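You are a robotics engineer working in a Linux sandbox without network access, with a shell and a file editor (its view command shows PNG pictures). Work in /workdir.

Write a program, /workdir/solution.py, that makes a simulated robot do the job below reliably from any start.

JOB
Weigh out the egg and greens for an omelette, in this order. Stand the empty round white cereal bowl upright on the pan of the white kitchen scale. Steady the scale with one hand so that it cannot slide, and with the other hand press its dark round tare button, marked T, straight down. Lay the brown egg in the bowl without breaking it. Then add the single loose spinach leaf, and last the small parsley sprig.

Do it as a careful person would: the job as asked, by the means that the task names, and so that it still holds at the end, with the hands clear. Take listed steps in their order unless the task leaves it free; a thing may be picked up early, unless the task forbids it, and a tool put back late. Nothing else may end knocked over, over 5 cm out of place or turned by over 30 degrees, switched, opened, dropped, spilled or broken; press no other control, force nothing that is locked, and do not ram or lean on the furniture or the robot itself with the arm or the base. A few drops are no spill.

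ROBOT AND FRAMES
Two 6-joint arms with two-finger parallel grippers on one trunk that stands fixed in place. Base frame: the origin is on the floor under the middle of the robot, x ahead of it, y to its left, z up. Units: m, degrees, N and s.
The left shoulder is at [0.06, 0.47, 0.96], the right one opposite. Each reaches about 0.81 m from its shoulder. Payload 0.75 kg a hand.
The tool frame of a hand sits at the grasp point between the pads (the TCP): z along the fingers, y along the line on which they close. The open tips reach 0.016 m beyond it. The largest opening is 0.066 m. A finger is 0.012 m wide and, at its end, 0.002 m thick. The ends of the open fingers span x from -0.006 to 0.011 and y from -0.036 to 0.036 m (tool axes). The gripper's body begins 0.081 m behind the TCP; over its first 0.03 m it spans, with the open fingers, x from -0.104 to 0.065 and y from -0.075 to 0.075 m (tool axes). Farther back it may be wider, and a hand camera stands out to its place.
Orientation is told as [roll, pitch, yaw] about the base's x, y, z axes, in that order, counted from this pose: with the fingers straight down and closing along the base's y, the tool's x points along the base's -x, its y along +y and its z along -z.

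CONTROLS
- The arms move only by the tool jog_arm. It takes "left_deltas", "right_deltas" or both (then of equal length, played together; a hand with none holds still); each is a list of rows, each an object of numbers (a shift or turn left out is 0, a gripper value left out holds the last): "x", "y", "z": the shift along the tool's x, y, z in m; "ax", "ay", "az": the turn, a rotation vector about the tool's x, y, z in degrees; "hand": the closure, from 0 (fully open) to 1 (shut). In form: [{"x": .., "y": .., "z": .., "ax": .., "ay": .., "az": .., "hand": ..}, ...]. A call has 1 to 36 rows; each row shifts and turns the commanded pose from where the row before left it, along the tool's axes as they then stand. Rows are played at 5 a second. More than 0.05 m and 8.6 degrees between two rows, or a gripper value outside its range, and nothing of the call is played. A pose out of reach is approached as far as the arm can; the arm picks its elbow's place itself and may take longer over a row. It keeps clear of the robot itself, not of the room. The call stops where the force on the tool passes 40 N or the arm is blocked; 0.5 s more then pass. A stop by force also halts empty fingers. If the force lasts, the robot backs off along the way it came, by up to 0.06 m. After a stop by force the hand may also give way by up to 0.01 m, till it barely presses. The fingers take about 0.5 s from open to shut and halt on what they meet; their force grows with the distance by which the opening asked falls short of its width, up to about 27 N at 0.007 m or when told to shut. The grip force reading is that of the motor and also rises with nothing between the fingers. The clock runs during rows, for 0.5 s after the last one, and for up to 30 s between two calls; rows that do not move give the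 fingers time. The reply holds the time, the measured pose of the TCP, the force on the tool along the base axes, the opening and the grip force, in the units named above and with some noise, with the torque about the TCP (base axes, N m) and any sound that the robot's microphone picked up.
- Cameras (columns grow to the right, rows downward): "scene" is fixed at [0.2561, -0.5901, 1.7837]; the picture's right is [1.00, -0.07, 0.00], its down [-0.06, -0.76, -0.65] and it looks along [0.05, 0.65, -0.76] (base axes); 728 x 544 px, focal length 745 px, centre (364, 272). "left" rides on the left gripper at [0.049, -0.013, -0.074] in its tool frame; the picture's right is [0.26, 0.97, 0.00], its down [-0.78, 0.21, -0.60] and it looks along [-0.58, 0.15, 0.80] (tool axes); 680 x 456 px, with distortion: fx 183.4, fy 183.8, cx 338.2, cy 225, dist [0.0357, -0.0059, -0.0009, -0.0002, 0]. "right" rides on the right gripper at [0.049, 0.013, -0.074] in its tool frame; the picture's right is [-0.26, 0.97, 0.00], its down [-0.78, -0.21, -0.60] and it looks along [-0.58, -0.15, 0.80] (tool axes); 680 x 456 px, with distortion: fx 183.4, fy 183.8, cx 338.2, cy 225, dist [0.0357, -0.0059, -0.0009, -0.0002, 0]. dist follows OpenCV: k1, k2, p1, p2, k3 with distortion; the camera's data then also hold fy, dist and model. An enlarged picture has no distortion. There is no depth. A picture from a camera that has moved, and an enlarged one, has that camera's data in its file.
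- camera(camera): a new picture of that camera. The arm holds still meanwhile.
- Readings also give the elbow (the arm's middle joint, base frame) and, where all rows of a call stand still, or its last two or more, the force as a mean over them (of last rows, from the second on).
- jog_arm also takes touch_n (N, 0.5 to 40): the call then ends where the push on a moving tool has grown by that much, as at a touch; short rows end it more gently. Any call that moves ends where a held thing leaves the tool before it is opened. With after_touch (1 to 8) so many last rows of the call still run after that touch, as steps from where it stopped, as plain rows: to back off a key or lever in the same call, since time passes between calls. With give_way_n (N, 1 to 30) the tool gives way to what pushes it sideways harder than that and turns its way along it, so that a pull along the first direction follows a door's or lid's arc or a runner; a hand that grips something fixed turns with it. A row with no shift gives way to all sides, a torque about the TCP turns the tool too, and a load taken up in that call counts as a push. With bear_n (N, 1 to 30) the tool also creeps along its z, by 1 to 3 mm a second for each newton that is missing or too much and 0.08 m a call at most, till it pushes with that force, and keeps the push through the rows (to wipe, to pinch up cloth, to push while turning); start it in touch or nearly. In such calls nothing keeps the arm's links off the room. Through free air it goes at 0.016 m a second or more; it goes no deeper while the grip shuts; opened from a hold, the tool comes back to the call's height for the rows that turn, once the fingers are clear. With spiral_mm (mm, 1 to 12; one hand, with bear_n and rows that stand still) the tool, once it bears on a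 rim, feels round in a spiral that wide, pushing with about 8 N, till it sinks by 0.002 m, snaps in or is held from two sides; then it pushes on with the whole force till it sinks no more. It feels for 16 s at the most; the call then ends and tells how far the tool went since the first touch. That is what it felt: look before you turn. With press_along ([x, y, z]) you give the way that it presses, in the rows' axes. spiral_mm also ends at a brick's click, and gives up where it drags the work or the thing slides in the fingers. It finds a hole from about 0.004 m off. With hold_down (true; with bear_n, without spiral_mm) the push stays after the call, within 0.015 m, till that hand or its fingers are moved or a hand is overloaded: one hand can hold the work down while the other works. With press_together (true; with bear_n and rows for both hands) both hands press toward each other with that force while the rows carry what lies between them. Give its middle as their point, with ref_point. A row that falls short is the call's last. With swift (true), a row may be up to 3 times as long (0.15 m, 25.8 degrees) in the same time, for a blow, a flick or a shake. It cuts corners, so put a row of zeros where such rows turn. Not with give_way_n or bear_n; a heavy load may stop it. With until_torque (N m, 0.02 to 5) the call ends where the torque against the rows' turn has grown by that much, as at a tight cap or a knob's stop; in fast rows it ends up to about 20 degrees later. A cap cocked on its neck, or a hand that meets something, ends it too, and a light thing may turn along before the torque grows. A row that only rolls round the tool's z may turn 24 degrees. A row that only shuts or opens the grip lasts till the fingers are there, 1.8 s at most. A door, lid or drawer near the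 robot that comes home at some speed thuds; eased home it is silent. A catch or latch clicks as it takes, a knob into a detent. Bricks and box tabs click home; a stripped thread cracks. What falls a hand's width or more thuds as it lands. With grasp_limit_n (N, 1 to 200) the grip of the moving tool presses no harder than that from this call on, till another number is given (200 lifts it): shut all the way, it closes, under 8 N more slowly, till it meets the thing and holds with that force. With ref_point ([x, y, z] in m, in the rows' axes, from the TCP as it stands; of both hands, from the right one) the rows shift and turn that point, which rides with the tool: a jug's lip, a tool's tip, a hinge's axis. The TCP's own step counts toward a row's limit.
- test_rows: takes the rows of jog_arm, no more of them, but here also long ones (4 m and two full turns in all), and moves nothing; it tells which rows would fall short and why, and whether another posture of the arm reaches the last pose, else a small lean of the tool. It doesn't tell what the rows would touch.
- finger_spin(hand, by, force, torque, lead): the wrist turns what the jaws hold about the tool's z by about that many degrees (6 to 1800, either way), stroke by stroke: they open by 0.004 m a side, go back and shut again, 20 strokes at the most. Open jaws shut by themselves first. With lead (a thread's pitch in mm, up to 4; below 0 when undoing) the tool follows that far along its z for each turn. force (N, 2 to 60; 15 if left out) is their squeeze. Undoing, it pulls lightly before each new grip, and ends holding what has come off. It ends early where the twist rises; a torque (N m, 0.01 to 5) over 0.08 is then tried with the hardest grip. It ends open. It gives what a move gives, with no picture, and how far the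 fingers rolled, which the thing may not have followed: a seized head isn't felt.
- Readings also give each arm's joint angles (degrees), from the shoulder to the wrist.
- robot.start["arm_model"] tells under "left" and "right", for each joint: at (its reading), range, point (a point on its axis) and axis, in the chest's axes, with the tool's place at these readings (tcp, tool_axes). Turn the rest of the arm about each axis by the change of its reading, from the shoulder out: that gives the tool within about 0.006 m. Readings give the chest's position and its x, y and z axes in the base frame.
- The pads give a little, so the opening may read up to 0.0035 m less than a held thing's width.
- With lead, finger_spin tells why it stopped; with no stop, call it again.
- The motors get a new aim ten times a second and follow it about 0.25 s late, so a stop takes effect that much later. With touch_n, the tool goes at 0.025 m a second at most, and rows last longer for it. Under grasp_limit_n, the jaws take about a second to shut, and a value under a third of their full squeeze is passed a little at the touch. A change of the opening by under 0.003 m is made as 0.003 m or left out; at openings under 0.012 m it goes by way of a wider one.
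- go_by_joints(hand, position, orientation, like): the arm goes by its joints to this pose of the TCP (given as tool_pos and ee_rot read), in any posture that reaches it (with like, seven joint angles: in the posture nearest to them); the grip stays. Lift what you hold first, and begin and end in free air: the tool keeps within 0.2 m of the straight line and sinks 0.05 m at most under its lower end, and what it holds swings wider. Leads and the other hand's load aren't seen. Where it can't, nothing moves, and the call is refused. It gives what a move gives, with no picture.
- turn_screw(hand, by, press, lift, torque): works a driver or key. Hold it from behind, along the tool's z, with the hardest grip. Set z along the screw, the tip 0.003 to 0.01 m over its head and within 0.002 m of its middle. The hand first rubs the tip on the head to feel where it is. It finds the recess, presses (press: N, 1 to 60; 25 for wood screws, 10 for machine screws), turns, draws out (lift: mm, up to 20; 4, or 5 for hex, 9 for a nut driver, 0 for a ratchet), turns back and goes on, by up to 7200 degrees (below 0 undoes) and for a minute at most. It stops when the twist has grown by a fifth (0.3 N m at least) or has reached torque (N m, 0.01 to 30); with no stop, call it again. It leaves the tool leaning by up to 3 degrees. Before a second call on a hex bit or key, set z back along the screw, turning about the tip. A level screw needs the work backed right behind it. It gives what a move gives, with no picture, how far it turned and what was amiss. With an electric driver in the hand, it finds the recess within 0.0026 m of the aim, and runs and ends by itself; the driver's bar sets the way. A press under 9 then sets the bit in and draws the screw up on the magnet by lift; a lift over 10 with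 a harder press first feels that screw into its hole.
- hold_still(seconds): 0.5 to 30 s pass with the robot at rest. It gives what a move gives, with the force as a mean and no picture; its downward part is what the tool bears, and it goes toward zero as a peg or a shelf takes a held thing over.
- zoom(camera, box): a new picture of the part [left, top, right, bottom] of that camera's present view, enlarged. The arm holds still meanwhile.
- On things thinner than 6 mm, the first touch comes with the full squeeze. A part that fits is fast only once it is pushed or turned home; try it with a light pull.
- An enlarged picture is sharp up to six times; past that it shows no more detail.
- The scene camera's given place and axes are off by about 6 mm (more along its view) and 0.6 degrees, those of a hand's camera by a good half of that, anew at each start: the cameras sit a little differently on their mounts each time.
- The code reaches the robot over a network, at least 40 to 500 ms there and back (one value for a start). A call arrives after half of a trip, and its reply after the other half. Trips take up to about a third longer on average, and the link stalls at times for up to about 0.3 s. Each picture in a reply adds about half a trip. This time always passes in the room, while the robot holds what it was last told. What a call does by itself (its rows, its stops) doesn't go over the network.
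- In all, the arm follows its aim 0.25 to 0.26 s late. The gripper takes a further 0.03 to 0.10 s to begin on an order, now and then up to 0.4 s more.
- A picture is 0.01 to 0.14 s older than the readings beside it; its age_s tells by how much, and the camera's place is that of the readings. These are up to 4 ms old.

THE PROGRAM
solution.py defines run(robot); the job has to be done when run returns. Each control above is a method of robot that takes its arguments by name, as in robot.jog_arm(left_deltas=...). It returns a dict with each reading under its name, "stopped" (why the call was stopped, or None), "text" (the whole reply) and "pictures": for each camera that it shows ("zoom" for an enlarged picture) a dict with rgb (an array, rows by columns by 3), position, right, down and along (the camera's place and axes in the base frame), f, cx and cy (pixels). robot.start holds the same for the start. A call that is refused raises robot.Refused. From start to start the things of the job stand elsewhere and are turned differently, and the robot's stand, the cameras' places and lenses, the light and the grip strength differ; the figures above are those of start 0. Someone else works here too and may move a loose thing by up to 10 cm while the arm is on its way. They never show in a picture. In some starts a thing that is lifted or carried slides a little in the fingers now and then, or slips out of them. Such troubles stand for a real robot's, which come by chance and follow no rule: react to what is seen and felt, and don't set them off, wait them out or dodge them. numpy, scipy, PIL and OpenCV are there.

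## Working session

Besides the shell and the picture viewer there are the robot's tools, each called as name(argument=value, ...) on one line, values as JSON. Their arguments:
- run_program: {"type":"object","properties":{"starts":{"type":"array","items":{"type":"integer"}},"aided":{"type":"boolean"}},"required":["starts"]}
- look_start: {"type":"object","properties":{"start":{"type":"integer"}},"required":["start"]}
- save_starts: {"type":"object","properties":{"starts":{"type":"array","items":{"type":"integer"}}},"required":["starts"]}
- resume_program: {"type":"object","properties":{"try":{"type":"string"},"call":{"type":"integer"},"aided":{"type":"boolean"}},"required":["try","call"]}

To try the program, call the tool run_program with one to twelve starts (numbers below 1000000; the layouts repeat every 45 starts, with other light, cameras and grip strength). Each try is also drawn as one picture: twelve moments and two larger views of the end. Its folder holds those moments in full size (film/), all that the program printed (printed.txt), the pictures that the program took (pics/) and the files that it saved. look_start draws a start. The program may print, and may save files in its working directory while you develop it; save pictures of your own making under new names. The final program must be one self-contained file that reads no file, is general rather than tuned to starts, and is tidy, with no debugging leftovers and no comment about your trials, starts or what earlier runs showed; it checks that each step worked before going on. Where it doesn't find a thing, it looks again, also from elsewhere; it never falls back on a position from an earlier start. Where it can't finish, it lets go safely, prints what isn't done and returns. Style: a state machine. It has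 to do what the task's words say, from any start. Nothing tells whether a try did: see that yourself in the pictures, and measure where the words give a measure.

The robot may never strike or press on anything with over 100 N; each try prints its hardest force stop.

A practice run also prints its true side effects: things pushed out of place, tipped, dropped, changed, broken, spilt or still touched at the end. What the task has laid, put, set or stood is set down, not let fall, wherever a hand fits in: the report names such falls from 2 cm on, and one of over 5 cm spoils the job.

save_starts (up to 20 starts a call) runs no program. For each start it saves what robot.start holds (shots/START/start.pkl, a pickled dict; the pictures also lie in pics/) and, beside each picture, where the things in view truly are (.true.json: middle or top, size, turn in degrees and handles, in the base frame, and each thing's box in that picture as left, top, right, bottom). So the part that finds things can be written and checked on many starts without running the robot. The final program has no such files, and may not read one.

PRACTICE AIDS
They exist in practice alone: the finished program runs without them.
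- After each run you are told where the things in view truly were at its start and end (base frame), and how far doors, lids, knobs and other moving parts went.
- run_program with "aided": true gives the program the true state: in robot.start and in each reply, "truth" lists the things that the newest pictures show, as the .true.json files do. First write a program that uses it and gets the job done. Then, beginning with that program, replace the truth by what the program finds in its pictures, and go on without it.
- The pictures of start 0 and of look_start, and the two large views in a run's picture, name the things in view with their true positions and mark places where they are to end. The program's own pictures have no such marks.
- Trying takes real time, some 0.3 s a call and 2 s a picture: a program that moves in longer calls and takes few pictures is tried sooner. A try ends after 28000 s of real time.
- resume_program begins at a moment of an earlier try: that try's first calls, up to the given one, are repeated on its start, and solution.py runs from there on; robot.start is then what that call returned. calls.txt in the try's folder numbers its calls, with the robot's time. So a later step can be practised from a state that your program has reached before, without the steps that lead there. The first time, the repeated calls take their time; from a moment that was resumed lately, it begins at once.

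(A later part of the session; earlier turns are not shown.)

```bash
cd /workdir && ls -la . src dev && cat src/00_head.py
```

```text
.:
total 44
drwxr-xr-x   8 agent agent 4096 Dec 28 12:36 .
drwxr-xr-x  22 root  root  4096 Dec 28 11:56 ..
drwxr-xr-x   2 agent agent 4096 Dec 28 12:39 dev
drwxr-xr-x   2 agent agent 4096 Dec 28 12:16 pics
drwxr-xr-x   8 agent agent 4096 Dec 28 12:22 runs
drwxr-xr-x 102 agent agent 4096 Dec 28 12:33 shots
-rw-r--r--   1 agent agent 4781 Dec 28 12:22 solution.py
drwxr-xr-x   2 agent agent 4096 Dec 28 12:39 src
drwxr-xr-x   3 agent agent 4096 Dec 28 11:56 start0

dev:
total 344
drwxr-xr-x 2 agent agent   4096 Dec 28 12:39 .
drwxr-xr-x 8 agent agent   4096 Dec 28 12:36 ..
-rw-r--r-- 1 agent agent    913 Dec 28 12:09 base0.py
-rw-r--r-- 1 agent agent 270938 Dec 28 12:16 fits.pkl
-rw-r--r-- 1 agent agent   1588 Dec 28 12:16 kin.py
-rw-r--r-- 1 agent agent    423 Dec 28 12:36 lib.py
-rw-r--r-- 1 agent agent    388 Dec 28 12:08 mont.py
-rw-r--r-- 1 agent agent    846 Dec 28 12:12 t1.py
-rw-r--r-- 1 agent agent    573 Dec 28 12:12 t2.py
-rw-r--r-- 1 agent agent    296 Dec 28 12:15 t3.py
-rw-r--r-- 1 agent agent   3893 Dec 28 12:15 t4.py
-rw-r--r-- 1 agent agent    725 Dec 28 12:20 t5.py
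-rw-r--r-- 1 agent agent   1388 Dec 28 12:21 t6.py
-rw-r--r-- 1 agent agent    875 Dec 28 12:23 t7.py
-rw-r--r-- 1 agent agent   1241 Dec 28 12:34 t8.py
-rw-r--r-- 1 agent agent   1834 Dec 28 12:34 t9.py
-rw-r--r-- 1 agent agent    703 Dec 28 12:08 tab.py
-rw-r--r-- 1 agent agent    956 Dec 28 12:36 v1.py
-rw-r--r-- 1 agent agent    359 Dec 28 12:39 v2.py
-rw-r--r-- 1 agent agent    838 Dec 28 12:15 view0.py

src:
total 48
drwxr-xr-x 2 agent agent  4096 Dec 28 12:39 .
drwxr-xr-x 8 agent agent  4096 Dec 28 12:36 ..
-rw-r--r-- 1 agent agent  3037 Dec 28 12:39 00_head.py
-rw-r--r-- 1 agent agent 21420 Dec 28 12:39 10_vision.py
-rw-r--r-- 1 agent agent 10932 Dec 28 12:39 20_arm.py
"""Weigh out an egg, a spinach leaf and a parsley sprig in a tared bowl.

The scene camera finds the things. Each arm is calibrated against the scale with its own camera,
which then guides every grasp. A state machine works through the steps and checks each of them.
Lengths are in metres and angles in radians unless a name says otherwise.
"""
from dataclasses import dataclass

import cv2
import numpy as np
from scipy import ndimage
from scipy.optimize import least_squares
from scipy.spatial.transform import Rotation

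# ---------------------------------------------------------------- the things

COUNTER = 0.900
WORK_AREA = np.array([[0.17, -0.52], [0.74, 0.56]])

SCALE_TOP = COUNTER + 0.018
SCALE_HALF = np.array([0.110, 0.085])
SCALE_SLAB = 0.0058
# Places on the scale's face: u runs from its middle toward the display, v toward the button's side.
PAN = np.array([-0.018, 0.0])
PAN_HALF = np.array([0.070, 0.073])
BUTTON = np.array([0.0865, 0.055])
BUTTON_RADIUS = 0.009
BUTTON_TOP = SCALE_TOP + 0.003
DISPLAY = np.array([0.087, 0.0])
DISPLAY_HALF = np.array([0.012, 0.030])

BOWL_HEIGHT = 0.068
RIM_RADIUS = 0.073
# Radius and height above the foot, from the middle of the floor to the rim.
BOWL_INSIDE = np.array([[0.0, 0.008], [0.034, 0.009], [0.048, 0.020], [0.058, 0.030],
                        [0.064, 0.040], [0.068, 0.052], [0.071, 0.068]])


@dataclass(frozen=True)
class Food:
    name: str
    middle: float      # height of its middle over what it lies on
    half_height: float
    area: float        # as seen from above


EGG = Food("egg", 0.020, 0.021, 0.00178)
SPINACH = Food("spinach leaf", 0.005, 0.004, 0.00165)
PARSLEY = Food("parsley sprig", 0.019, 0.014, 0.00190)
FOODS = (EGG, SPINACH, PARSLEY)

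# ---------------------------------------------------------------- the robot

SHOULDERS = {"left": np.array([0.06, 0.47, 0.96]), "right": np.array([0.06, -0.47, 0.96])}
UPPER_ARM = np.array([0.06, 0.0, 0.30])
FOREARM = 0.30
HAND = 0.20
TIP = 0.016
TIP_HALF_WIDTH = 0.006
FULL_OPENING = 0.066
FINGERS_DOWN = np.diag([-1.0, 1.0, -1.0])

# ---------------------------------------------------------------- geometry

UP = np.array([0.0, 0.0, 1.0])


def rot_y(angle):
    c, s = np.cos(angle), np.sin(angle)
    return np.array([[c, 0.0, s], [0.0, 1.0, 0.0], [-s, 0.0, c]])


def rot_z(angle):
    c, s = np.cos(angle), np.sin(angle)
    return np.array([[c, -s, 0.0], [s, c, 0.0], [0.0, 0.0, 1.0]])


def turn(vector):
    return Rotation.from_rotvec(vector).as_matrix()


def turn_of(matrix):
    return Rotation.from_matrix(matrix).as_rotvec()


def heading(angle):
    return np.stack([np.cos(angle), np.sin(angle)], -1)


def bearing(vector):
    return np.arctan2(vector[1], vector[0])


def wrap(angle):
    return (angle + np.pi) % (2 * np.pi) - np.pi


def at(xy, z):
    """The point or points xy at height z."""
    xy = np.asarray(xy, float)[..., :2]
    return np.concatenate([xy, np.broadcast_to(z, xy.shape[:-1])[..., None]], -1)


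def norm(vector):
    return np.linalg.norm(vector, axis=-1)
```

```bash
cd /workdir && cat src/10_vision.py
```

```text
# ---------------------------------------------------------------- pictures

def blur(image, sigma):
    return cv2.GaussianBlur(image, (0, 0), sigma)


def disc(radius):
    size = 2 * max(1, int(round(radius))) + 1
    return cv2.getStructuringElement(cv2.MORPH_ELLIPSE, (size, size))


def morph(mask, operation, radius):
    return cv2.morphologyEx(mask.astype(np.uint8), operation, disc(radius)) > 0


def sample(image, pixels, outside=0.0):
    return ndimage.map_coordinates(image, [pixels[..., 1], pixels[..., 0]], order=1, cval=outside)


class View:
    """A picture together with its camera."""

    def __init__(self, picture):
        self.rgb = picture["rgb"]
        self.position = np.array(picture["position"], float)
        u, _, vt = np.linalg.svd([picture["right"], picture["down"], picture["along"]])
        self.axes = u @ vt
        self.focal = np.array([picture["f"], picture.get("fy", picture["f"])], float)
        self.middle = np.array([picture["cx"], picture["cy"]], float)
        self.distortion = np.array(picture.get("dist", np.zeros(5)), float)
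        self.size = np.array(self.rgb.shape[1::-1])

    def project(self, points):
        local = (np.asarray(points) - self.position) @ self.axes.T
        depth = np.maximum(local[..., 2], 1e-4)
        x, y = local[..., 0] / depth, local[..., 1] / depth
        k1, k2, p1, p2, k3 = self.distortion
        r2 = np.minimum(x * x + y * y, 6.0)
        gain = 1 + r2 * (k1 + r2 * (k2 + r2 * k3))
        bent = [x * gain + 2 * p1 * x * y + p2 * (r2 + 2 * x * x),
                y * gain + p1 * (r2 + 2 * y * y) + 2 * p2 * x * y]
        return np.stack(bent, -1) * self.focal + self.middle

    def shows(self, points, margin=0):
        pixels = self.project(points)
        return np.all((pixels >= margin) & (pixels <= self.size - 1 - margin), -1)

    def box(self, points):
        """The part of the picture that holds the points, or None if that is next to nothing."""
        pixels = np.clip(self.project(points), 0, self.size)
        low, high = pixels.min(0), pixels.max(0)
        return [float(v) for v in (*low, *high)] if np.all(high - low > 24) else None

    def slide(self, point, z):
        """Where the line of sight through the point reaches height z."""
        ray = point - self.position
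        return self.position + ray * (z - self.position[2]) / ray[2]


class Plan:
    """A view redrawn from above on the level plane at height z, with the counter's white as 1."""

    def __init__(self, view, area, z, step=0.001):
        self.view, self.z, self.step = view, z, step
        self.origin = np.array(area[0], float)
        xs, ys = (np.arange(area[0][i], area[1][i], step) for i in (0, 1))
        self.xy = np.stack(np.meshgrid(xs, ys), -1)
        pixels = view.project(at(self.xy, z))
        self.seen = np.all((pixels >= 1) & (pixels <= view.size - 2), -1)
        pixels = np.clip(pixels, -1, view.size).astype(np.float32)
        rgb = view.rgb.astype(np.float32)
        middle = at(np.mean(area, 0), z)
        pixels_per_step = view.focal[0] * step / norm(middle - view.position)
        if pixels_per_step > 1.3:
            rgb = blur(rgb, 0.4 * pixels_per_step)
        rgb = cv2.remap(rgb, pixels[..., 0], pixels[..., 1], cv2.INTER_LINEAR,
                        borderMode=cv2.BORDER_REPLICATE)
        self.rgb = rgb / self._white(rgb)
        red, green, blue = np.moveaxis(blur(self.rgb, 0.0006 / step), -1, 0)
        self.light = self.rgb.mean(-1)
        self.value = np.maximum(red, green)
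        self.colour = (self.value - blue) / (self.value + 0.08) * self.seen
        self.greenness = (green - red) / (self.value + 0.08)
        self.hidden = ~self.seen | self._robot()

    def _white(self, rgb):
        pixels = rgb[::3, ::3][self.seen[::3, ::3]]
        pixels = pixels[(pixels.min(1) > 0.7 * pixels.max(1)) & (pixels.max(1) > 90)]
        if len(pixels) < 30:
            return np.full(3, 200.0, np.float32)
        light = pixels.mean(1)
        low, high = np.percentile(light, [55, 90])
        return pixels[(light >= low) & (light <= high)].mean(0)

    def _robot(self):
        dark = (self.value < 0.45) & (self.colour < 0.15) & self.seen
        labels, count = ndimage.label(dark)
        large = np.bincount(labels.ravel(), minlength=count + 1) * self.step ** 2 > 0.0007
        large[labels[morph(~self.seen, cv2.MORPH_DILATE, 1)]] = True
        large[0] = False
        return morph(large[labels], cv2.MORPH_DILATE, 0.002 / self.step)

    def pick(self, image, xy, outside=0.0):
        return sample(image.astype(np.float32), (np.asarray(xy) - self.origin) / self.step, outside)


def around(xy, reach):
    return np.array([xy[:2] - reach, xy[:2] + reach])


# ---------------------------------------------------------------- finding the food

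@dataclass
class Sighting:
    xy: np.ndarray
    angle: float        # direction of its longer side
    length: float
    width: float
    whole: bool         # nothing hides a part of it
    outline: np.ndarray  # points that it covers, stalk included
    body: np.ndarray     # the same without the stalk


def food_mask(plan, food):
    coloured = plan.colour > 0.19
    if food is EGG:
        return ndimage.binary_fill_holes(coloured & (plan.greenness < -0.03) & (plan.greenness > -0.36))
    green = (plan.colour > 0.24) & (plan.greenness > -0.01) & (plan.value > 0.1)
    core = morph(green, cv2.MORPH_ERODE, 0.002 / plan.step).astype(np.float32)
    sigma = 0.005 / plan.step
    weight = blur(core, sigma)
    # Spinach is lighter and paler than parsley.
    depth = blur(core * (plan.colour - plan.value), sigma) / np.maximum(weight, 1e-6)
    spinach = (weight > 0.02) & (depth < -0.02)
    return green & (spinach if food is SPINACH else ~spinach)


def find_food(view, food, area, floor=COUNTER, step=0.001):
    """The best match for the food within the area, taken to lie at height floor, or None."""
    plan = Plan(view, area, floor + food.middle, step)
    mask = food_mask(plan, food)
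    solid = morph(morph(mask, cv2.MORPH_CLOSE, 0.0015 / step), cv2.MORPH_OPEN, 0.004 / step)
    groups, count = ndimage.label(morph(solid, cv2.MORPH_DILATE, (0.006 if food is PARSLEY else 0.001) / step))
    best, least = None, np.inf
    for label in range(1, count + 1):
        blob = solid & (groups == label)
        body = plan.xy[blob]
        xy = body.mean(0)
        # Seen at a slant, the thing's height stretches its outline along the line of sight.
        slant = (xy - view.position[:2]) / (view.position[2] - plan.z)
        stretch = food.half_height ** 2 / 4 * np.outer(slant, slant)
        spread = np.cov(body.T)
        variances, directions = np.linalg.eigh(spread - stretch)
        width, length = 4 * np.sqrt(np.maximum(variances, 1e-6))
        expected = food.area * np.sqrt(1 + np.pi * food.half_height ** 2 / food.area * (slant @ slant))
        share = len(body) * step ** 2 / expected
        if not 0.25 < share < 1.9 or length > (0.115 if food is PARSLEY else 0.085):
            continue
        near = morph(blob, cv2.MORPH_DILATE, 0.003 / step)
        rim = morph(blob, cv2.MORPH_DILATE, 0.012 / step) & ~morph(blob, cv2.MORPH_DILATE, 0.005 / step)
        edge = np.ones_like(blob)
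        edge[1:-1, 1:-1] = plan.hidden[1:-1, 1:-1]
        cut = np.count_nonzero(near & edge) * step ** 2 > 2e-5
        misfit = abs(np.log(share)) + 3 * np.mean(mask[rim]) + 0.2 * cut
        if misfit < min(least, 1.7):
            parts, _ = ndimage.label(morph(mask, cv2.MORPH_DILATE, 0.002 / step))
            outline = plan.xy[mask & np.isin(parts, parts[blob & mask])]
            best, least = Sighting(xy, bearing(directions[:, 1]), length, width,
                                   share > 0.6 and not cut, outline, body), misfit
    return best


# ---------------------------------------------------------------- finding the bowl

def rim_response(plan, centres, radius=RIM_RADIUS):
    """How much each point of rings about the centres looks like the bright rim; and if it is in view."""
    spokes = heading(np.linspace(0, 2 * np.pi, 120, endpoint=False))
    light = blur(np.log(plan.light + 0.05), 0.0007 / plan.step)
    covered = morph(plan.hidden | (plan.colour > 0.2), cv2.MORPH_DILATE, 0.003 / plan.step)
    inner, top, outer = (plan.pick(light, centres[..., None, :] + r * spokes)
                         for r in (radius - 0.004, radius, radius + 0.004))
    seen = plan.pick(covered, centres[..., None, :] + radius * spokes, 1.0) < 0.5
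    ridge = 0.6 * np.tanh((top - inner) / 0.035) + 0.4 * np.tanh((top - outer) / 0.035)
    return ridge * seen, seen


def find_bowl(view, area, floor=COUNTER):
    """The middle of the upright bowl within the area and the strength of the match, or None."""
    z, step = floor + BOWL_HEIGHT - 0.001, 0.0015
    plan = Plan(view, [area[0] - 0.085, area[1] + 0.085], z, step)
    light = np.log(plan.light + 0.05)
    fine = blur(light, 0.8) - blur(light, 3.0)
    slope = cv2.Sobel(fine, cv2.CV_32F, 1, 0) + 1j * cv2.Sobel(fine, cv2.CV_32F, 0, 1)
    size = np.abs(slope) + 1e-6
    weight = size / (size + 0.04) * ~morph(plan.hidden | (plan.colour > 0.2), cv2.MORPH_DILATE, 2)
    offsets = np.arange(-54, 55) * step
    spoke = offsets[None, :] + 1j * offsets[:, None] + 1e-9
    inner, outer = (np.exp(-0.5 * ((np.abs(spoke) - r) / 0.0013) ** 2)
                    for r in (RIM_RADIUS - 0.002, RIM_RADIUS + 0.002))
    votes = 0.0
    for power, ring in ((1, inner - 0.5 * outer), (2, 0.5 * (inner + outer))):
        field, kernel = weight * (slope / size) ** power, ring * (spoke / np.abs(spoke)) ** power
        for part in (np.real, np.imag):
            votes = votes + cv2.filter2D(part(field).astype(np.float32), -1, part(kernel).astype(np.float32),
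                                         borderType=cv2.BORDER_CONSTANT)
    votes[np.any((plan.xy < area[0]) | (plan.xy > area[1]), -1)] = 0
    peaks = (votes == ndimage.maximum_filter(votes, 15)) & (votes > 0.6 * votes.max()) & (votes > 0)
    best = None
    for xy in plan.xy[peaks][np.argsort(-votes[peaks])[:3]]:
        close = Plan(view, around(xy, 0.095), z, 0.0007)
        grid = np.stack(np.meshgrid(*[np.arange(-0.004, 0.0041, 0.0005)] * 2), -1).reshape(-1, 2)
        ridge, seen = rim_response(close, xy + grid)
        k = np.argmax(ridge.sum(1))
        strength = ridge[k].sum() / max(seen[k].sum(), 70)
        if best is None or strength > best[1]:
            best = xy + grid[k], strength
    return best


# ---------------------------------------------------------------- finding the scale

@dataclass
class Scale:
    xy: np.ndarray
    angle: float

    def place(self, uv):
        return self.xy + np.asarray(uv) @ rot_z(self.angle)[:2, :2].T

    def local(self, xy):
        return (np.asarray(xy)[..., :2] - self.xy) @ rot_z(self.angle)[:2, :2]

    def corners(self, margin=0.0):
        return at(self.place((SCALE_HALF + margin) * [[1, 1], [1, -1], [-1, -1], [-1, 1]]), SCALE_TOP)


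def box_edges(middle, half, corner, spacing):
    """Points along a rectangle's straight sides, and the outward directions there."""
    points, normals = [], []
    for axis in (0, 1):
        reach = half[1 - axis] - corner
        for side in (-1, 1):
            normal = side * np.eye(2)[axis]
            for along in np.linspace(-reach, reach, int(2 * reach / spacing) + 1):
                points.append(middle + normal * half + along * np.eye(2)[1 - axis])
                normals.append(normal)
    return np.array(points), np.array(normals)


def scale_edges():
    """The scale's edges about the middle of its face: points, outward directions and kinds."""
    spokes = heading(np.linspace(0, 2 * np.pi, 20, endpoint=False))
    parts = {"outline": box_edges(np.zeros(2), SCALE_HALF, 0.022, 0.006),
             "display": box_edges(DISPLAY, DISPLAY_HALF, 0.003, 0.0035),
             "button": (BUTTON + BUTTON_RADIUS * spokes, spokes)}
    kinds = np.concatenate([[kind] * len(points) for kind, (points, _) in parts.items()])
    points, normals = (at(np.vstack([part[i] for part in parts.values()]), 0.0) for i in (0, 1))
    return points, normals, kinds


class ScaleFit:
    """Fits the scale's edges to a view. A pose is the middle of its face and a rotation vector."""

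    POINTS, NORMALS, KINDS = scale_edges()

    def __init__(self, view, angle, bowl=None):
        self.view, self.base, self.bowl = view, rot_z(angle), bowl
        rgb = np.log(view.rgb.astype(np.float32) + 8)
        self.light = blur(rgb.mean(-1), 0.9)
        self.green = blur(rgb[..., 1] - rgb[..., 0], 1.2)
        white = np.percentile(self.light, 90)
        dark = morph(self.light < white - 0.8, cv2.MORPH_OPEN, 2)
        labels, _ = ndimage.label(dark)
        border = np.concatenate([labels[0], labels[-1], labels[:, 0], labels[:, -1]])
        coloured = blur(rgb[..., :2].max(-1) - rgb[..., 2], 1.2) > 0.4
        self.covered = morph(np.isin(labels, border[border > 0]) | coloured, cv2.MORPH_DILATE, 4).astype(np.float32)

    def edges(self, pose):
        axes = turn(pose[3:]) @ self.base
        points, normals = self.POINTS @ axes.T + pose[:3], self.NORMALS @ axes.T
        facing = np.sum((self.view.position - points) * normals, -1) > 0
        rise = np.where(self.KINDS == "button", np.where(facing, 0.0, BUTTON_TOP - SCALE_TOP),
                        np.where((self.KINDS == "outline") & facing, -SCALE_SLAB, 0.0))
        return points + rise[:, None] * axes[:, 2], normals

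    def search(self, pose, reach):
        """For each edge point its pixel and direction, how far off the likeliest edge is and its strength."""
        points, normals = self.edges(pose)
        pixels = self.view.project(points)
        along = self.view.project(points + 0.001 * np.cross(UP, normals)) - pixels
        across = along[:, ::-1] * [1, -1] / (norm(along)[:, None] + 1e-9)
        across *= np.sign(np.sum((self.view.project(points + 0.001 * normals) - pixels) * across, -1))[:, None]
        offsets = np.arange(-reach - 1, reach + 1.1, 0.5)
        line = pixels[:, None] + offsets[None, :, None] * across[:, None]
        light, green = (v[:, 4:] - v[:, :-4] for v in (sample(self.light, line), sample(self.green, line)))
        kinds = self.KINDS[:, None]
        strength = np.where(kinds == "outline", -0.6 * light - 2 * green,
                            np.where(kinds == "display", 0.3 * np.clip(light, -0.3, 0.1) - 2 * green, 0.4 * light))
        offsets = offsets[2:-2]
        best = np.argmax(strength * np.exp(-0.3 * (offsets / reach) ** 2), 1)
        clear = sample(self.covered, line, 1.0).max(1) < 0.5
        if self.bowl is not None:
            for z, radius in ((self.bowl[2] + BOWL_HEIGHT, 0.083), (self.bowl[2] + 0.03, 0.072)):
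                ray = points - self.view.position
                passing = self.view.position + ray * ((z - self.view.position[2]) / ray[:, 2:])
                clear &= norm(passing[:, :2] - self.bowl[:2]) > radius
        return pixels, across, offsets[best], strength[np.arange(len(best)), best] * clear

    def score(self, pose, reach=0.001):
        """The share of the edges that are found within reach of where the pose puts them."""
        return np.mean(np.clip(self.search(pose, self.in_pixels(pose, reach))[3] / 0.04, 0, 1))

    def in_pixels(self, pose, length):
        depth = max((pose[:3] - self.view.position) @ self.view.axes[2], 0.05)
        return max(1.5, round(2 * length * self.view.focal[0] / depth) / 2)

    def refine(self, pose, slack, reaches):
        """The fitted pose and its covariance. slack tells how far each of its numbers may stray; 0 pins it."""
        basis = np.diag(slack)[:, slack > 0]
        values = np.zeros(basis.shape[1])
        for length in reaches:
            reach = self.in_pixels(pose, length)
            pixels, across, offset, strength = self.search(pose + basis @ values, reach)
            weight = np.clip(strength / 0.03, 0, 1) * (strength > 0.008)
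            target = pixels + across * offset[:, None]

            def residuals(v):
                miss = np.sum((self.view.project(self.edges(pose + basis @ v)[0]) - target) * across, -1)
                return np.concatenate([miss * weight, 0.5 * v])

            result = least_squares(residuals, values, loss="cauchy", f_scale=reach / 3, max_nfev=8)
            values = result.x
        # Neighbouring edge points err together, so each counts as known to a few pixels only.
        information = result.jac.T @ result.jac / 2.5 ** 2 + 0.01 * np.eye(len(values))
        return pose + basis @ values, basis @ np.linalg.inv(information) @ basis.T


def dark_spots(plan):
    """How dark the plan is against its surroundings, and the button-like spots in it, best first."""
    white = blur(cv2.morphologyEx(blur(plan.light, 1.0), cv2.MORPH_CLOSE, disc(18)), 4.0)
    dark = (np.clip(1 - plan.light / (white + 1e-3), 0, 1) * (plan.colour < 0.2) * ~plan.hidden).astype(np.float32)
    radius = norm(np.stack(np.meshgrid(*[np.arange(-17, 18)] * 2), -1))
    spot, ring = radius < 8, (radius > 13) & (radius < 17)
    match = cv2.filter2D(dark, -1, (spot / spot.sum() - 1.5 * ring / ring.sum()).astype(np.float32))
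    peaks = (match == ndimage.maximum_filter(match, 21)) & (match > 0.2)
    return dark, sorted(zip(plan.xy[peaks], match[peaks]), key=lambda pair: -pair[1])


def scale_guesses(view, area):
    """Poses of the scale that a dark round button with a display beside it suggests, best first."""
    plan = Plan(view, area, SCALE_TOP + 0.001)
    dark, spots = dark_spots(plan)
    edge, outward = box_edges(DISPLAY - BUTTON, DISPLAY_HALF, 0.005, 0.005)
    tint = np.clip(plan.greenness, -0.2, 0.2) * (plan.colour < 0.2) * 3 + np.minimum(dark, 0.25)
    angles = np.radians(np.arange(0, 360, 2.0))
    turns = np.stack([rot_z(a)[:2, :2].T for a in angles])
    guesses = []
    for xy, match in spots:
        inside, outside = (plan.pick(tint, xy + (edge + d * outward) @ turns) for d in (-0.004, 0.005))
        contrast = np.clip(inside - outside, -0.3, 0.3).mean(1)
        k = np.argmax(contrast)
        if contrast[k] > 0.06:
            guesses.append((contrast[k] + 0.3 * match, Scale(xy - BUTTON @ turns[k], angles[k])))
    return [scale for _, scale in sorted(guesses, key=lambda guess: -guess[0])[:3]]


def find_scale(view, area, bowl=None):
    """The scale, lying flat with its button within the area, and the strength of the match; or None."""
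    best = None
    for guess in scale_guesses(view, area):
        fit = ScaleFit(view, guess.angle, bowl)
        pose, _ = fit.refine(np.r_[guess.xy, SCALE_TOP, 0, 0, 0], np.array([0.01, 0.01, 0, 0, 0, 0.1]),
                             (0.008, 0.005, 0.003, 0.0015))
        score = fit.score(pose)
        if best is None or score > best[1]:
            best = Scale(pose[:2], guess.angle + pose[5]), score
    return best


def sight_scale(view, scale, bowl=None):
    """Where the known scale seems to be in a view whose camera may be some degrees off.

    Gives the pose, its covariance and the strength of the match.
    """
    fit = ScaleFit(view, scale.angle, bowl)
    middle, button = at(scale.xy, SCALE_TOP), at(scale.place(BUTTON), SCALE_TOP + 0.001)
    starts = [np.r_[middle, 0, 0, 0]]
    for xy, _ in dark_spots(Plan(view, around(button, 0.11), button[2]))[1][:3]:
        expected, seen = (ray / norm(ray) for ray in (button - view.position, at(xy, button[2]) - view.position))
        swings = [turn(seen * roll) @ turn(np.cross(expected, seen)) for roll in np.radians(np.arange(-10, 11, 2))]
        poses = [np.r_[view.position + swing @ (middle - view.position), turn_of(swing)] for swing in swings]
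        starts += sorted(poses, key=lambda pose: -fit.score(pose, 0.004))[:2]
    slack = np.array([0.015, 0.015, 0.015, 0.05, 0.05, 0.05])
    fits = [fit.refine(start, slack, (0.008, 0.005, 0.003, 0.002, 0.0015)) for start in starts]
    return max(((pose, covariance, fit.score(pose)) for pose, covariance in fits), key=lambda result: result[2])


def find_mount(view, tcp, axes, opening):
    """How far the hand's camera sits from its given place (tool axes), told by the open fingertips; or None."""
    step = 0.0002
    xs, ys = np.arange(-0.016, 0.028, step), np.arange(0.0, 0.058, step)
    corners = []
    for side in (-1, 1):
        points = at(np.stack(np.meshgrid(xs, side * ys), -1), TIP) @ axes.T + tcp
        value = sample(blur(view.rgb.max(-1).astype(np.float32), 0.6), view.project(points))
        finger_level, back_level = np.percentile(value, [4, 70])
        labels, count = ndimage.label(value < (finger_level + back_level) / 2)
        if back_level < finger_level + 60 or count == 0:
            return None
        rows, columns = np.nonzero(labels == 1 + np.argmax(np.bincount(labels.ravel())[1:]))
        end = rows < rows.min() + 0.004 / step
        if rows.min() == 0 or columns.max() == len(xs) - 1 or columns.max() - columns[end].max() > 0.001 / step:
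            return None
        corners.append([xs[columns[end].max()], side * ys[rows.min()]])
    corners = np.array(corners)
    camera = (view.position - tcp) @ axes
    ratio = opening / (corners[1, 1] - corners[0, 1])
    seen = at(corners.mean(0), TIP) - camera
    offset = np.array([TIP_HALF_WIDTH, 0.0, TIP]) - ratio * seen - camera
    return offset if abs(corners[0, 0] - corners[1, 0]) < 0.002 and norm(offset) < 0.018 else None
```

```bash
cd /workdir && cat src/20_arm.py dev/lib.py && cat solution.py
```

```text
# ---------------------------------------------------------------- kinematics

@dataclass
class Pose:
    point: np.ndarray
    axes: np.ndarray

    def shifted(self, vector):
        return Pose(self.point + vector, self.axes)

    def backed(self, distance):
        """Drawn back along the fingers."""
        return self.shifted(-distance * self.axes[:, 2])

    def carry(self, local):
        return self.point + np.asarray(local) @ self.axes.T

    def local(self, points):
        return (np.asarray(points) - self.point) @ self.axes

    def toward(self, other, share):
        return Pose(self.point + share * (other.point - self.point),
                    self.axes @ turn(share * turn_of(self.axes.T @ other.axes)))

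    def gap(self, other):
        return norm(other.point - self.point), norm(turn_of(self.axes.T @ other.axes))


def arm_points(side, joints):
    """Elbow, wrist and the tool's pose."""
    waist = rot_z(joints[0])
    elbow = SHOULDERS[side] + waist @ rot_y(joints[1]) @ UPPER_ARM
    forearm = waist @ rot_y(joints[1] + joints[2])
    wrist = elbow + FOREARM * forearm[:, 2]
    axes = forearm @ rot_z(joints[3]) @ rot_y(joints[4]) @ rot_z(joints[5])
    return elbow, wrist, Pose(wrist + HAND * axes[:, 2], axes)


def forward(side, joints):
    return arm_points(side, joints)[2]


def inverse(side, pose):
    """Joints with the elbow up; a pose out of reach gives the stretched arm."""
    wrist = pose.point - HAND * pose.axes[:, 2] - SHOULDERS[side]
    upper, kink = norm(UPPER_ARM), np.arctan2(UPPER_ARM[0], UPPER_ARM[2])
    bend = np.arccos(np.clip((wrist @ wrist - upper ** 2 - FOREARM ** 2) / (2 * upper * FOREARM), -1, 1))
    waist = bearing(wrist)
    shoulder = (np.arctan2(norm(wrist[:2]), wrist[2]) - kink
                - np.arctan2(FOREARM * np.sin(bend), upper + FOREARM * np.cos(bend)))
    rest = (rot_z(waist) @ rot_y(shoulder + bend + kink)).T @ pose.axes
    return np.array([waist, shoulder, bend + kink, np.arctan2(rest[1, 2], rest[0, 2]),
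                     np.arccos(np.clip(rest[2, 2], -1, 1)), np.arctan2(rest[2, 1], -rest[2, 0])])


def tool_axes(facing, lean=0.0, lean_toward=None):
    """Fingers down with the camera looking toward the bearing facing, then their tips swung out by lean."""
    toward = facing if lean_toward is None else lean_toward
    return turn(-lean * at(heading(toward + np.pi / 2), 0.0)) @ rot_z(facing) @ FINGERS_DOWN


# ---------------------------------------------------------------- an arm

class Arm:
    """Moves one arm in true coordinates: corrects its readings and takes up its joints' dead bands."""

    # How far a command must lead each joint to move it down and up in angle.
    LEAD_LOW = np.radians([-0.15, -1.7, -0.25, -0.2, -0.3, -0.2])
    LEAD_HIGH = np.radians([0.15, 0.0, 0.45, 0.2, 0.2, 0.2])
    JOINT_LOW = np.radians([-150, -95, 29, -150, 15, -168])
    JOINT_HIGH = np.radians([150, 64, 160, 150, 122, 168])

    def __init__(self, robot, side):
        self.robot, self.side = robot, side
        self.shoulder = SHOULDERS[side]
        self.offsets, self.shift, self.mount = np.zeros(6), np.zeros(3), np.zeros(3)
        self.sightings = []
        self.lead = np.zeros(6)
        self.take(robot.start)

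    def take(self, reply):
        self.reply = reply
        self.stopped = reply["stopped"]
        roll_pitch_yaw = Rotation.from_euler("xyz", reply[f"{self.side}_ee_rot"], degrees=True)
        self.read = Pose(np.array(reply[f"{self.side}_tool_pos"]), roll_pitch_yaw.as_matrix() @ FINGERS_DOWN)
        self.joints = inverse(self.side, self.read)
        self.opening = reply[f"{self.side}_opening"]
        self.force = np.array(reply[f"{self.side}_wrist_force"])

    @property
    def pose(self):
        return self.pose_at(self.joints)

    def pose_at(self, joints):
        return forward(self.side, joints + self.offsets).shifted(self.shift)

    def joints_for(self, pose):
        return inverse(self.side, pose.shifted(-self.shift)) - self.offsets

    def reaches(self, pose, spare=0.0):
        """Whether the pose is within the joints' ranges, with the elbow bent by spare more than needed."""
        joints = self.joints_for(pose)
        joints[2] -= spare
        return bool(np.all((joints > self.JOINT_LOW) & (joints < self.JOINT_HIGH)))

    def outward(self, xy):
        return bearing(xy[:2] - self.shoulder[:2])

    # ---- moving

    def jog(self, rows, **options):
        """Play rows in as few calls as possible; tell whether they ran to their end."""
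        for first in range(0, len(rows), 36):
            self.take(self.robot.jog_arm(**{f"{self.side}_deltas": rows[first:first + 36]}, **options))
            if self.stopped:
                self.lead = np.zeros(6)
                return False
        return True

    def follow(self, path, **options):
        """Go through the joint positions, one for each row, with the command leading them as needed."""
        joints, rows = self.joints, []
        command = forward(self.side, joints + self.lead)
        for target in path:
            self.lead = np.clip(self.lead + 4 * (target - joints), self.LEAD_LOW, self.LEAD_HIGH)
            joints, goal = target, forward(self.side, target + self.lead)
            distance, angle = command.gap(goal)
            count = int(max(distance / 0.048, angle / np.radians(8.4))) + 1
            for left in range(count, 0, -1):
                after = command.toward(goal, 1 / left)
                numbers = [*command.local(after.point), *np.degrees(turn_of(command.axes.T @ after.axes))]
                rows.append(dict(zip(("x", "y", "z", "ax", "ay", "az"), map(float, numbers))))
                command = after
        return self.jog(rows, **options)

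    def line(self, start, goal, step):
        """Joint positions along a straight line that is entered and left gently."""
        distance, angle = start.gap(goal)
        count = int(max(distance / step, angle / np.radians(250 * step))) + 2
        shares = np.arange(1, count + 1) / count
        return [self.joints_for(start.toward(goal, s)) for s in shares + 0.4 * (shares ** 2 * (3 - 2 * shares) - shares)]

    def move(self, *goals, step=0.025, **options):
        starts = (self.pose,) + goals[:-1]
        return self.follow([j for start, goal in zip(starts, goals) for j in self.line(start, goal, step)], **options)

    def swing(self, goal, step=0.03):
        """Go to the pose round the shoulder, with all other joints sharing the way evenly."""
        start, end = self.joints, self.joints_for(goal)
        trace = [forward(self.side, start + s * (end - start)) for s in np.linspace(0, 1, 9)]
        distance, angle = np.sum([a.gap(b) for a, b in zip(trace, trace[1:])], 0)
        count = int(max(distance / step, angle / np.radians(250 * step))) + 2
        shares = np.arange(1, count + 1) / count
        return self.follow([start + s * (end - start) for s in shares + 0.4 * (shares ** 2 * (3 - 2 * shares) - shares)])

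    def settle(self, goal, within=0.002, tries=3):
        """Correct small misses."""
        for _ in range(tries):
            if norm(self.pose.point - goal.point) < within or not self.move(goal):
                break
        return not self.stopped

    def set_opening(self, opening, rest=1, **options):
        closure = float(np.clip(1 - opening / FULL_OPENING, 0, 1))
        return self.jog([{"hand": closure}] + [{}] * rest, **options)

    # ---- seeing

    def raw_view(self, points=None):
        """A picture by the hand's camera, enlarged to the points if they are given."""
        box = None if points is None else self.corrected(self.lens()).box(points)
        if box is None:
            return View(self.robot.camera(camera=self.side)["pictures"][self.side])
        return View(self.robot.zoom(camera=self.side, box=box)["pictures"]["zoom"])

    def lens(self, pose=None):
        """The hand's camera as it would be read at the pose, with the first picture in it."""
        view = View(self.robot.start["pictures"][self.side])
        start = self.robot.start
        first = Pose(np.array(start[f"{self.side}_tool_pos"]),
                     Rotation.from_euler("xyz", start[f"{self.side}_ee_rot"], degrees=True).as_matrix() @ FINGERS_DOWN)
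        pose = pose or self.read
        view.position, view.axes = pose.carry(first.local(view.position)), view.axes @ first.axes @ pose.axes.T
        return view

    def corrected(self, view):
        pose = self.pose
        view.position = pose.carry(self.read.local(view.position) + self.mount)
        view.axes = view.axes @ self.read.axes @ pose.axes.T
        return view

    def look(self, points=None):
        return self.corrected(self.raw_view(points))

    # ---- calibration

    def measure_mount(self):
        """Find where the camera sits from how it sees the open fingertips."""
        around_tips = self.pose.carry([[x, y, TIP] for x in (-0.02, 0.03) for y in (-0.06, 0.06)])
        offset = find_mount(self.raw_view(around_tips), self.read.point, self.read.axes, self.opening)
        if offset is not None:
            self.mount = offset
        return offset is not None

    def calibrate(self, view, scale, bowl=None, least=0.5):
        """Learn the joints' offsets from one more corrected view of the scale; tell whether it was of use."""
        seen, covariance, score = sight_scale(view, scale, bowl)
        if score < least:
            return False
        pose = self.pose
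        floor = np.diag([0.001] * 3 + [np.radians(0.25)] * 3) ** 2
        sightings = self.sightings + [(self.joints, pose.local(seen[:3]), pose.axes.T @ turn(seen[3:]),
                                       at(scale.xy, SCALE_TOP), np.linalg.inv(np.linalg.cholesky(covariance + floor)))]
        working = inverse(self.side, Pose(self.shoulder + [0.45, 0.0, 0.0], FINGERS_DOWN))

        def residuals(values):
            offsets, shift = values[:6], at(values[6:], 0.0)
            # However far the joints are off, the fingertips mostly are so by millimetres only.
            drift = forward(self.side, working + offsets).point - forward(self.side, working).point
            misses = [offsets / np.radians(4), shift[:2] / 0.012, drift / 0.012]
            for joints, point, axes, middle, weight in sightings:
                hand = forward(self.side, joints + offsets).shifted(shift)
                misses.append(weight @ np.r_[hand.carry(point) - middle, turn_of(hand.axes @ axes)])
            return np.concatenate(misses)

        result = least_squares(residuals, np.r_[self.offsets, self.shift[:2]], x_scale=0.01)
        trace("calibrate", self.side, score, seen - np.r_[scale.xy, SCALE_TOP, 0, 0, 0], np.sqrt(np.diag(covariance)), result.x, result.fun)
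        if 2 * result.cost > 30 + 15 * len(sightings):
            return False
        self.offsets, self.shift, self.sightings = result.x[:6], at(result.x[6:], 0.0), sightings
        return True


import glob,pickle,json,sys,time
for _f in sorted(glob.glob('/workdir/src/*.py')): exec(compile(open(_f).read(),_f,'exec'))
np.set_printoptions(suppress=True,linewidth=200,precision=2)
def shot(s):
    d=pickle.load(open(f'/workdir/shots/{s}/start.pkl','rb'));T={}
    for c in('left','right','scene'):
        for t in json.load(open(f'/workdir/shots/{s}/pics/000_{c}.true.json'))['things']: T[t['name']]=t
    return d,T
import numpy as np, cv2, pickle, time
from scipy.spatial.transform import Rotation as Rot
R0=np.diag([-1.,1,-1])
def rot_of(rpy): return Rot.from_euler('xyz',rpy,degrees=True).as_matrix()@R0
def pose(r,h): return np.array(r[h+'_tool_pos']),rot_of(r[h+'_ee_rot'])
def rows_to(p,R,p1,R1,step=0.04,ang=8.0,n=None):
    rv=Rot.from_matrix(R.T@R1).as_rotvec()
    if n is None: n=int(max(1,np.ceil(np.linalg.norm(p1-p)/step),np.ceil(np.degrees(np.linalg.norm(rv))/ang)))
    rows=[];Rc=R
    for i in range(n):
        d=Rc.T@(p1-p)/n; a=np.degrees(rv)/n
        rows.append(dict(x=float(d[0]),y=float(d[1]),z=float(d[2]),ax=float(a[0]),ay=float(a[1]),az=float(a[2])))
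        Rc=Rc@Rot.from_rotvec(rv/n).as_matrix()
    return rows
def brief(tag,r,h):
    print(tag,'t',r['time'],r[h+'_tool_pos'],r[h+'_ee_rot'],'F',r[h+'_wrist_force'],'o',r[h+'_opening'],r[h+'_grasp_force'],r['stopped'],list(r.get('pictures',{})))
SHOULDER={'left':np.array([0.06,0.47,0.96]),'right':np.array([0.06,-0.47,0.96])}
UPPER=np.hypot(0.3,0.06); FORE=0.3; HAND=0.2
def stretch(h,p,R):
    return np.linalg.norm(p-HAND*R[:,2]-SHOULDER[h])
def tool_rot(h,p,tilt,spin):
    """fingers leaning away from the shoulder by tilt; spin about z counted from the radial heading"""
    d=p-SHOULDER[h]; az=np.degrees(np.arctan2(d[1],d[0]))
    return Rot.from_euler('ZYZ',[az,-tilt,spin],degrees=True).as_matrix()@R0
def Rz(a): c,s=np.cos(a),np.sin(a); return np.array([[c,-s,0],[s,c,0],[0,0,1.]])
def Ry(a): c,s=np.cos(a),np.sin(a); return np.array([[c,0,s],[0,1.,0],[-s,0,c]])
def fk(h,q,full=False):
    A=Rz(q[0]);S=SHOULDER[h];E=S+A@Ry(q[1])@[0.06,0,0.3];B=A@Ry(q[1]+q[2]);W=E+FORE*B[:,2]
    C=B@Rz(q[3]);R=C@Ry(q[4])@Rz(q[5]);p=W+HAND*R[:,2]
    if not full: return p,R
    ax=[np.array([0,0,1.]),A[:,1],A[:,1],B[:,2],C[:,1],R[:,2]];o=[S,S,E,W,W,W]
    J=np.array([np.r_[np.cross(a,p-b),a] for a,b in zip(ax,o)]).T
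    return p,R,J
def ik(h,p,R):
    w=p-HAND*R[:,2]-SHOULDER[h];q0=np.arctan2(w[1],w[0]);r=np.hypot(w[0],w[1]);L=min(np.linalg.norm(w),UPPER+FORE-1e-6)
    off=np.arctan2(0.06,0.3);bend=np.arccos((L*L-UPPER**2-FORE**2)/(2*UPPER*FORE))
    q1=np.arctan2(r,w[2])-np.arctan2(FORE*np.sin(bend),UPPER+FORE*np.cos(bend))-off;q2=bend+off
    M=(Rz(q0)@Ry(q1+q2)).T@R
    return np.array([q0,q1,q2,np.arctan2(M[1,2],M[0,2]),np.arccos(np.clip(M[2,2],-1,1)),np.arctan2(M[2,1],-M[2,0])])
def joints(r,h):
    j=np.radians(r[h+'_joint angles']);s=-1 if h=='left' else 1
    return np.array([s*j[0],j[1],j[3],s*j[4],j[5],s*j[6]])
from scipy.optimize import least_squares
from scipy import ndimage as ndi
class View:
    def __init__(s,pic):
        s.rgb=pic['rgb']; s.C=np.array(pic['position'],float)
        A=np.array([pic['right'],pic['down'],pic['along']],float); u,_,vt=np.linalg.svd(A); s.A=u@vt
        s.K=np.array([[pic['f'],0,pic['cx']],[0,pic.get('fy',pic['f']),pic['cy']],[0,0,1.]])
        s.dist=np.array(pic.get('dist',np.zeros(5)),float)
    def project(s,X,A=None,C=None):
        A=s.A if A is None else A; C=s.C if C is None else C
        q=(np.asarray(X)-C)@A.T; z=np.maximum(q[...,2],1e-3); x=q[...,0]/z; y=q[...,1]/z
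        r2=np.minimum(x*x+y*y,6.0); k1,k2,p1,p2,k3=s.dist; g=1+r2*(k1+r2*(k2+r2*k3))
        xd=x*g+2*p1*x*y+p2*(r2+2*x*x); yd=y*g+p1*(r2+2*y*y)+2*p2*x*y
        return np.stack([s.K[0,0]*xd+s.K[0,2],s.K[1,1]*yd+s.K[1,2]],-1)
def run(robot):
    r=robot.start
    T={t['name']:t for t in r['truth']}
    cmd={h:pose(r,h) for h in('left','right')}
    log=[]
    sv=View(r['pictures']['scene'])
    def go(h,p,R,hold=1,hand=None,**kw):
        rows=rows_to(*cmd[h],p,R,step=0.035)+[{}]*hold
        if hand is not None: rows[0]['hand']=hand
        r=robot.jog_arm(**{h+'_deltas':rows},**kw); cmd[h]=(p,R); return r
    def zoom(tag,X,w,r=None,v=sv,cam='scene'):
        u=v.project(np.array(X));k=v.K[0,0]*w/np.linalg.norm(X-v.C)
        pic=robot.zoom(camera=cam,box=[float(u[0]-k),float(u[1]-k*.75),float(u[0]+k),float(u[1]+k*.75)])['pictures']['zoom']
        log.append((tag,pic,None if r is None else {k:v for k,v in r.items() if k not in('pictures','truth')}))
    zoom('bowl',T['cereal bowl']['centre'],0.11)
    zoom('leaf',T['spinach leaf']['centre'],0.06)
    zoom('parsley',T['parsley sprig']['centre'],0.08)
    zoom('egg',T['egg']['centre'],0.06)
    h='right';p=np.array([0.40,-0.12,1.02])
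    d=p-sv.C;az=np.degrees(np.arctan2(-d[1],-d[0]));el=np.degrees(np.arcsin(-d[2]/np.linalg.norm(d)))
    for tag,spin,hand in(('front',0,0),('frontshut',0,1),('side',90,1)):
        R=Rot.from_euler('ZYZ',[az,el,spin],degrees=True).as_matrix()@R0
        p=np.array([0.33,-0.15,1.0])
        R=Rot.from_euler('ZYZ',[az,-el,spin],degrees=True).as_matrix()@R0
        r=go(h,p,R,3,hand); zoom(tag,p-0.07*R[:,2],0.17,r)
    pickle.dump((T,log),open('log.pkl','wb'))
```

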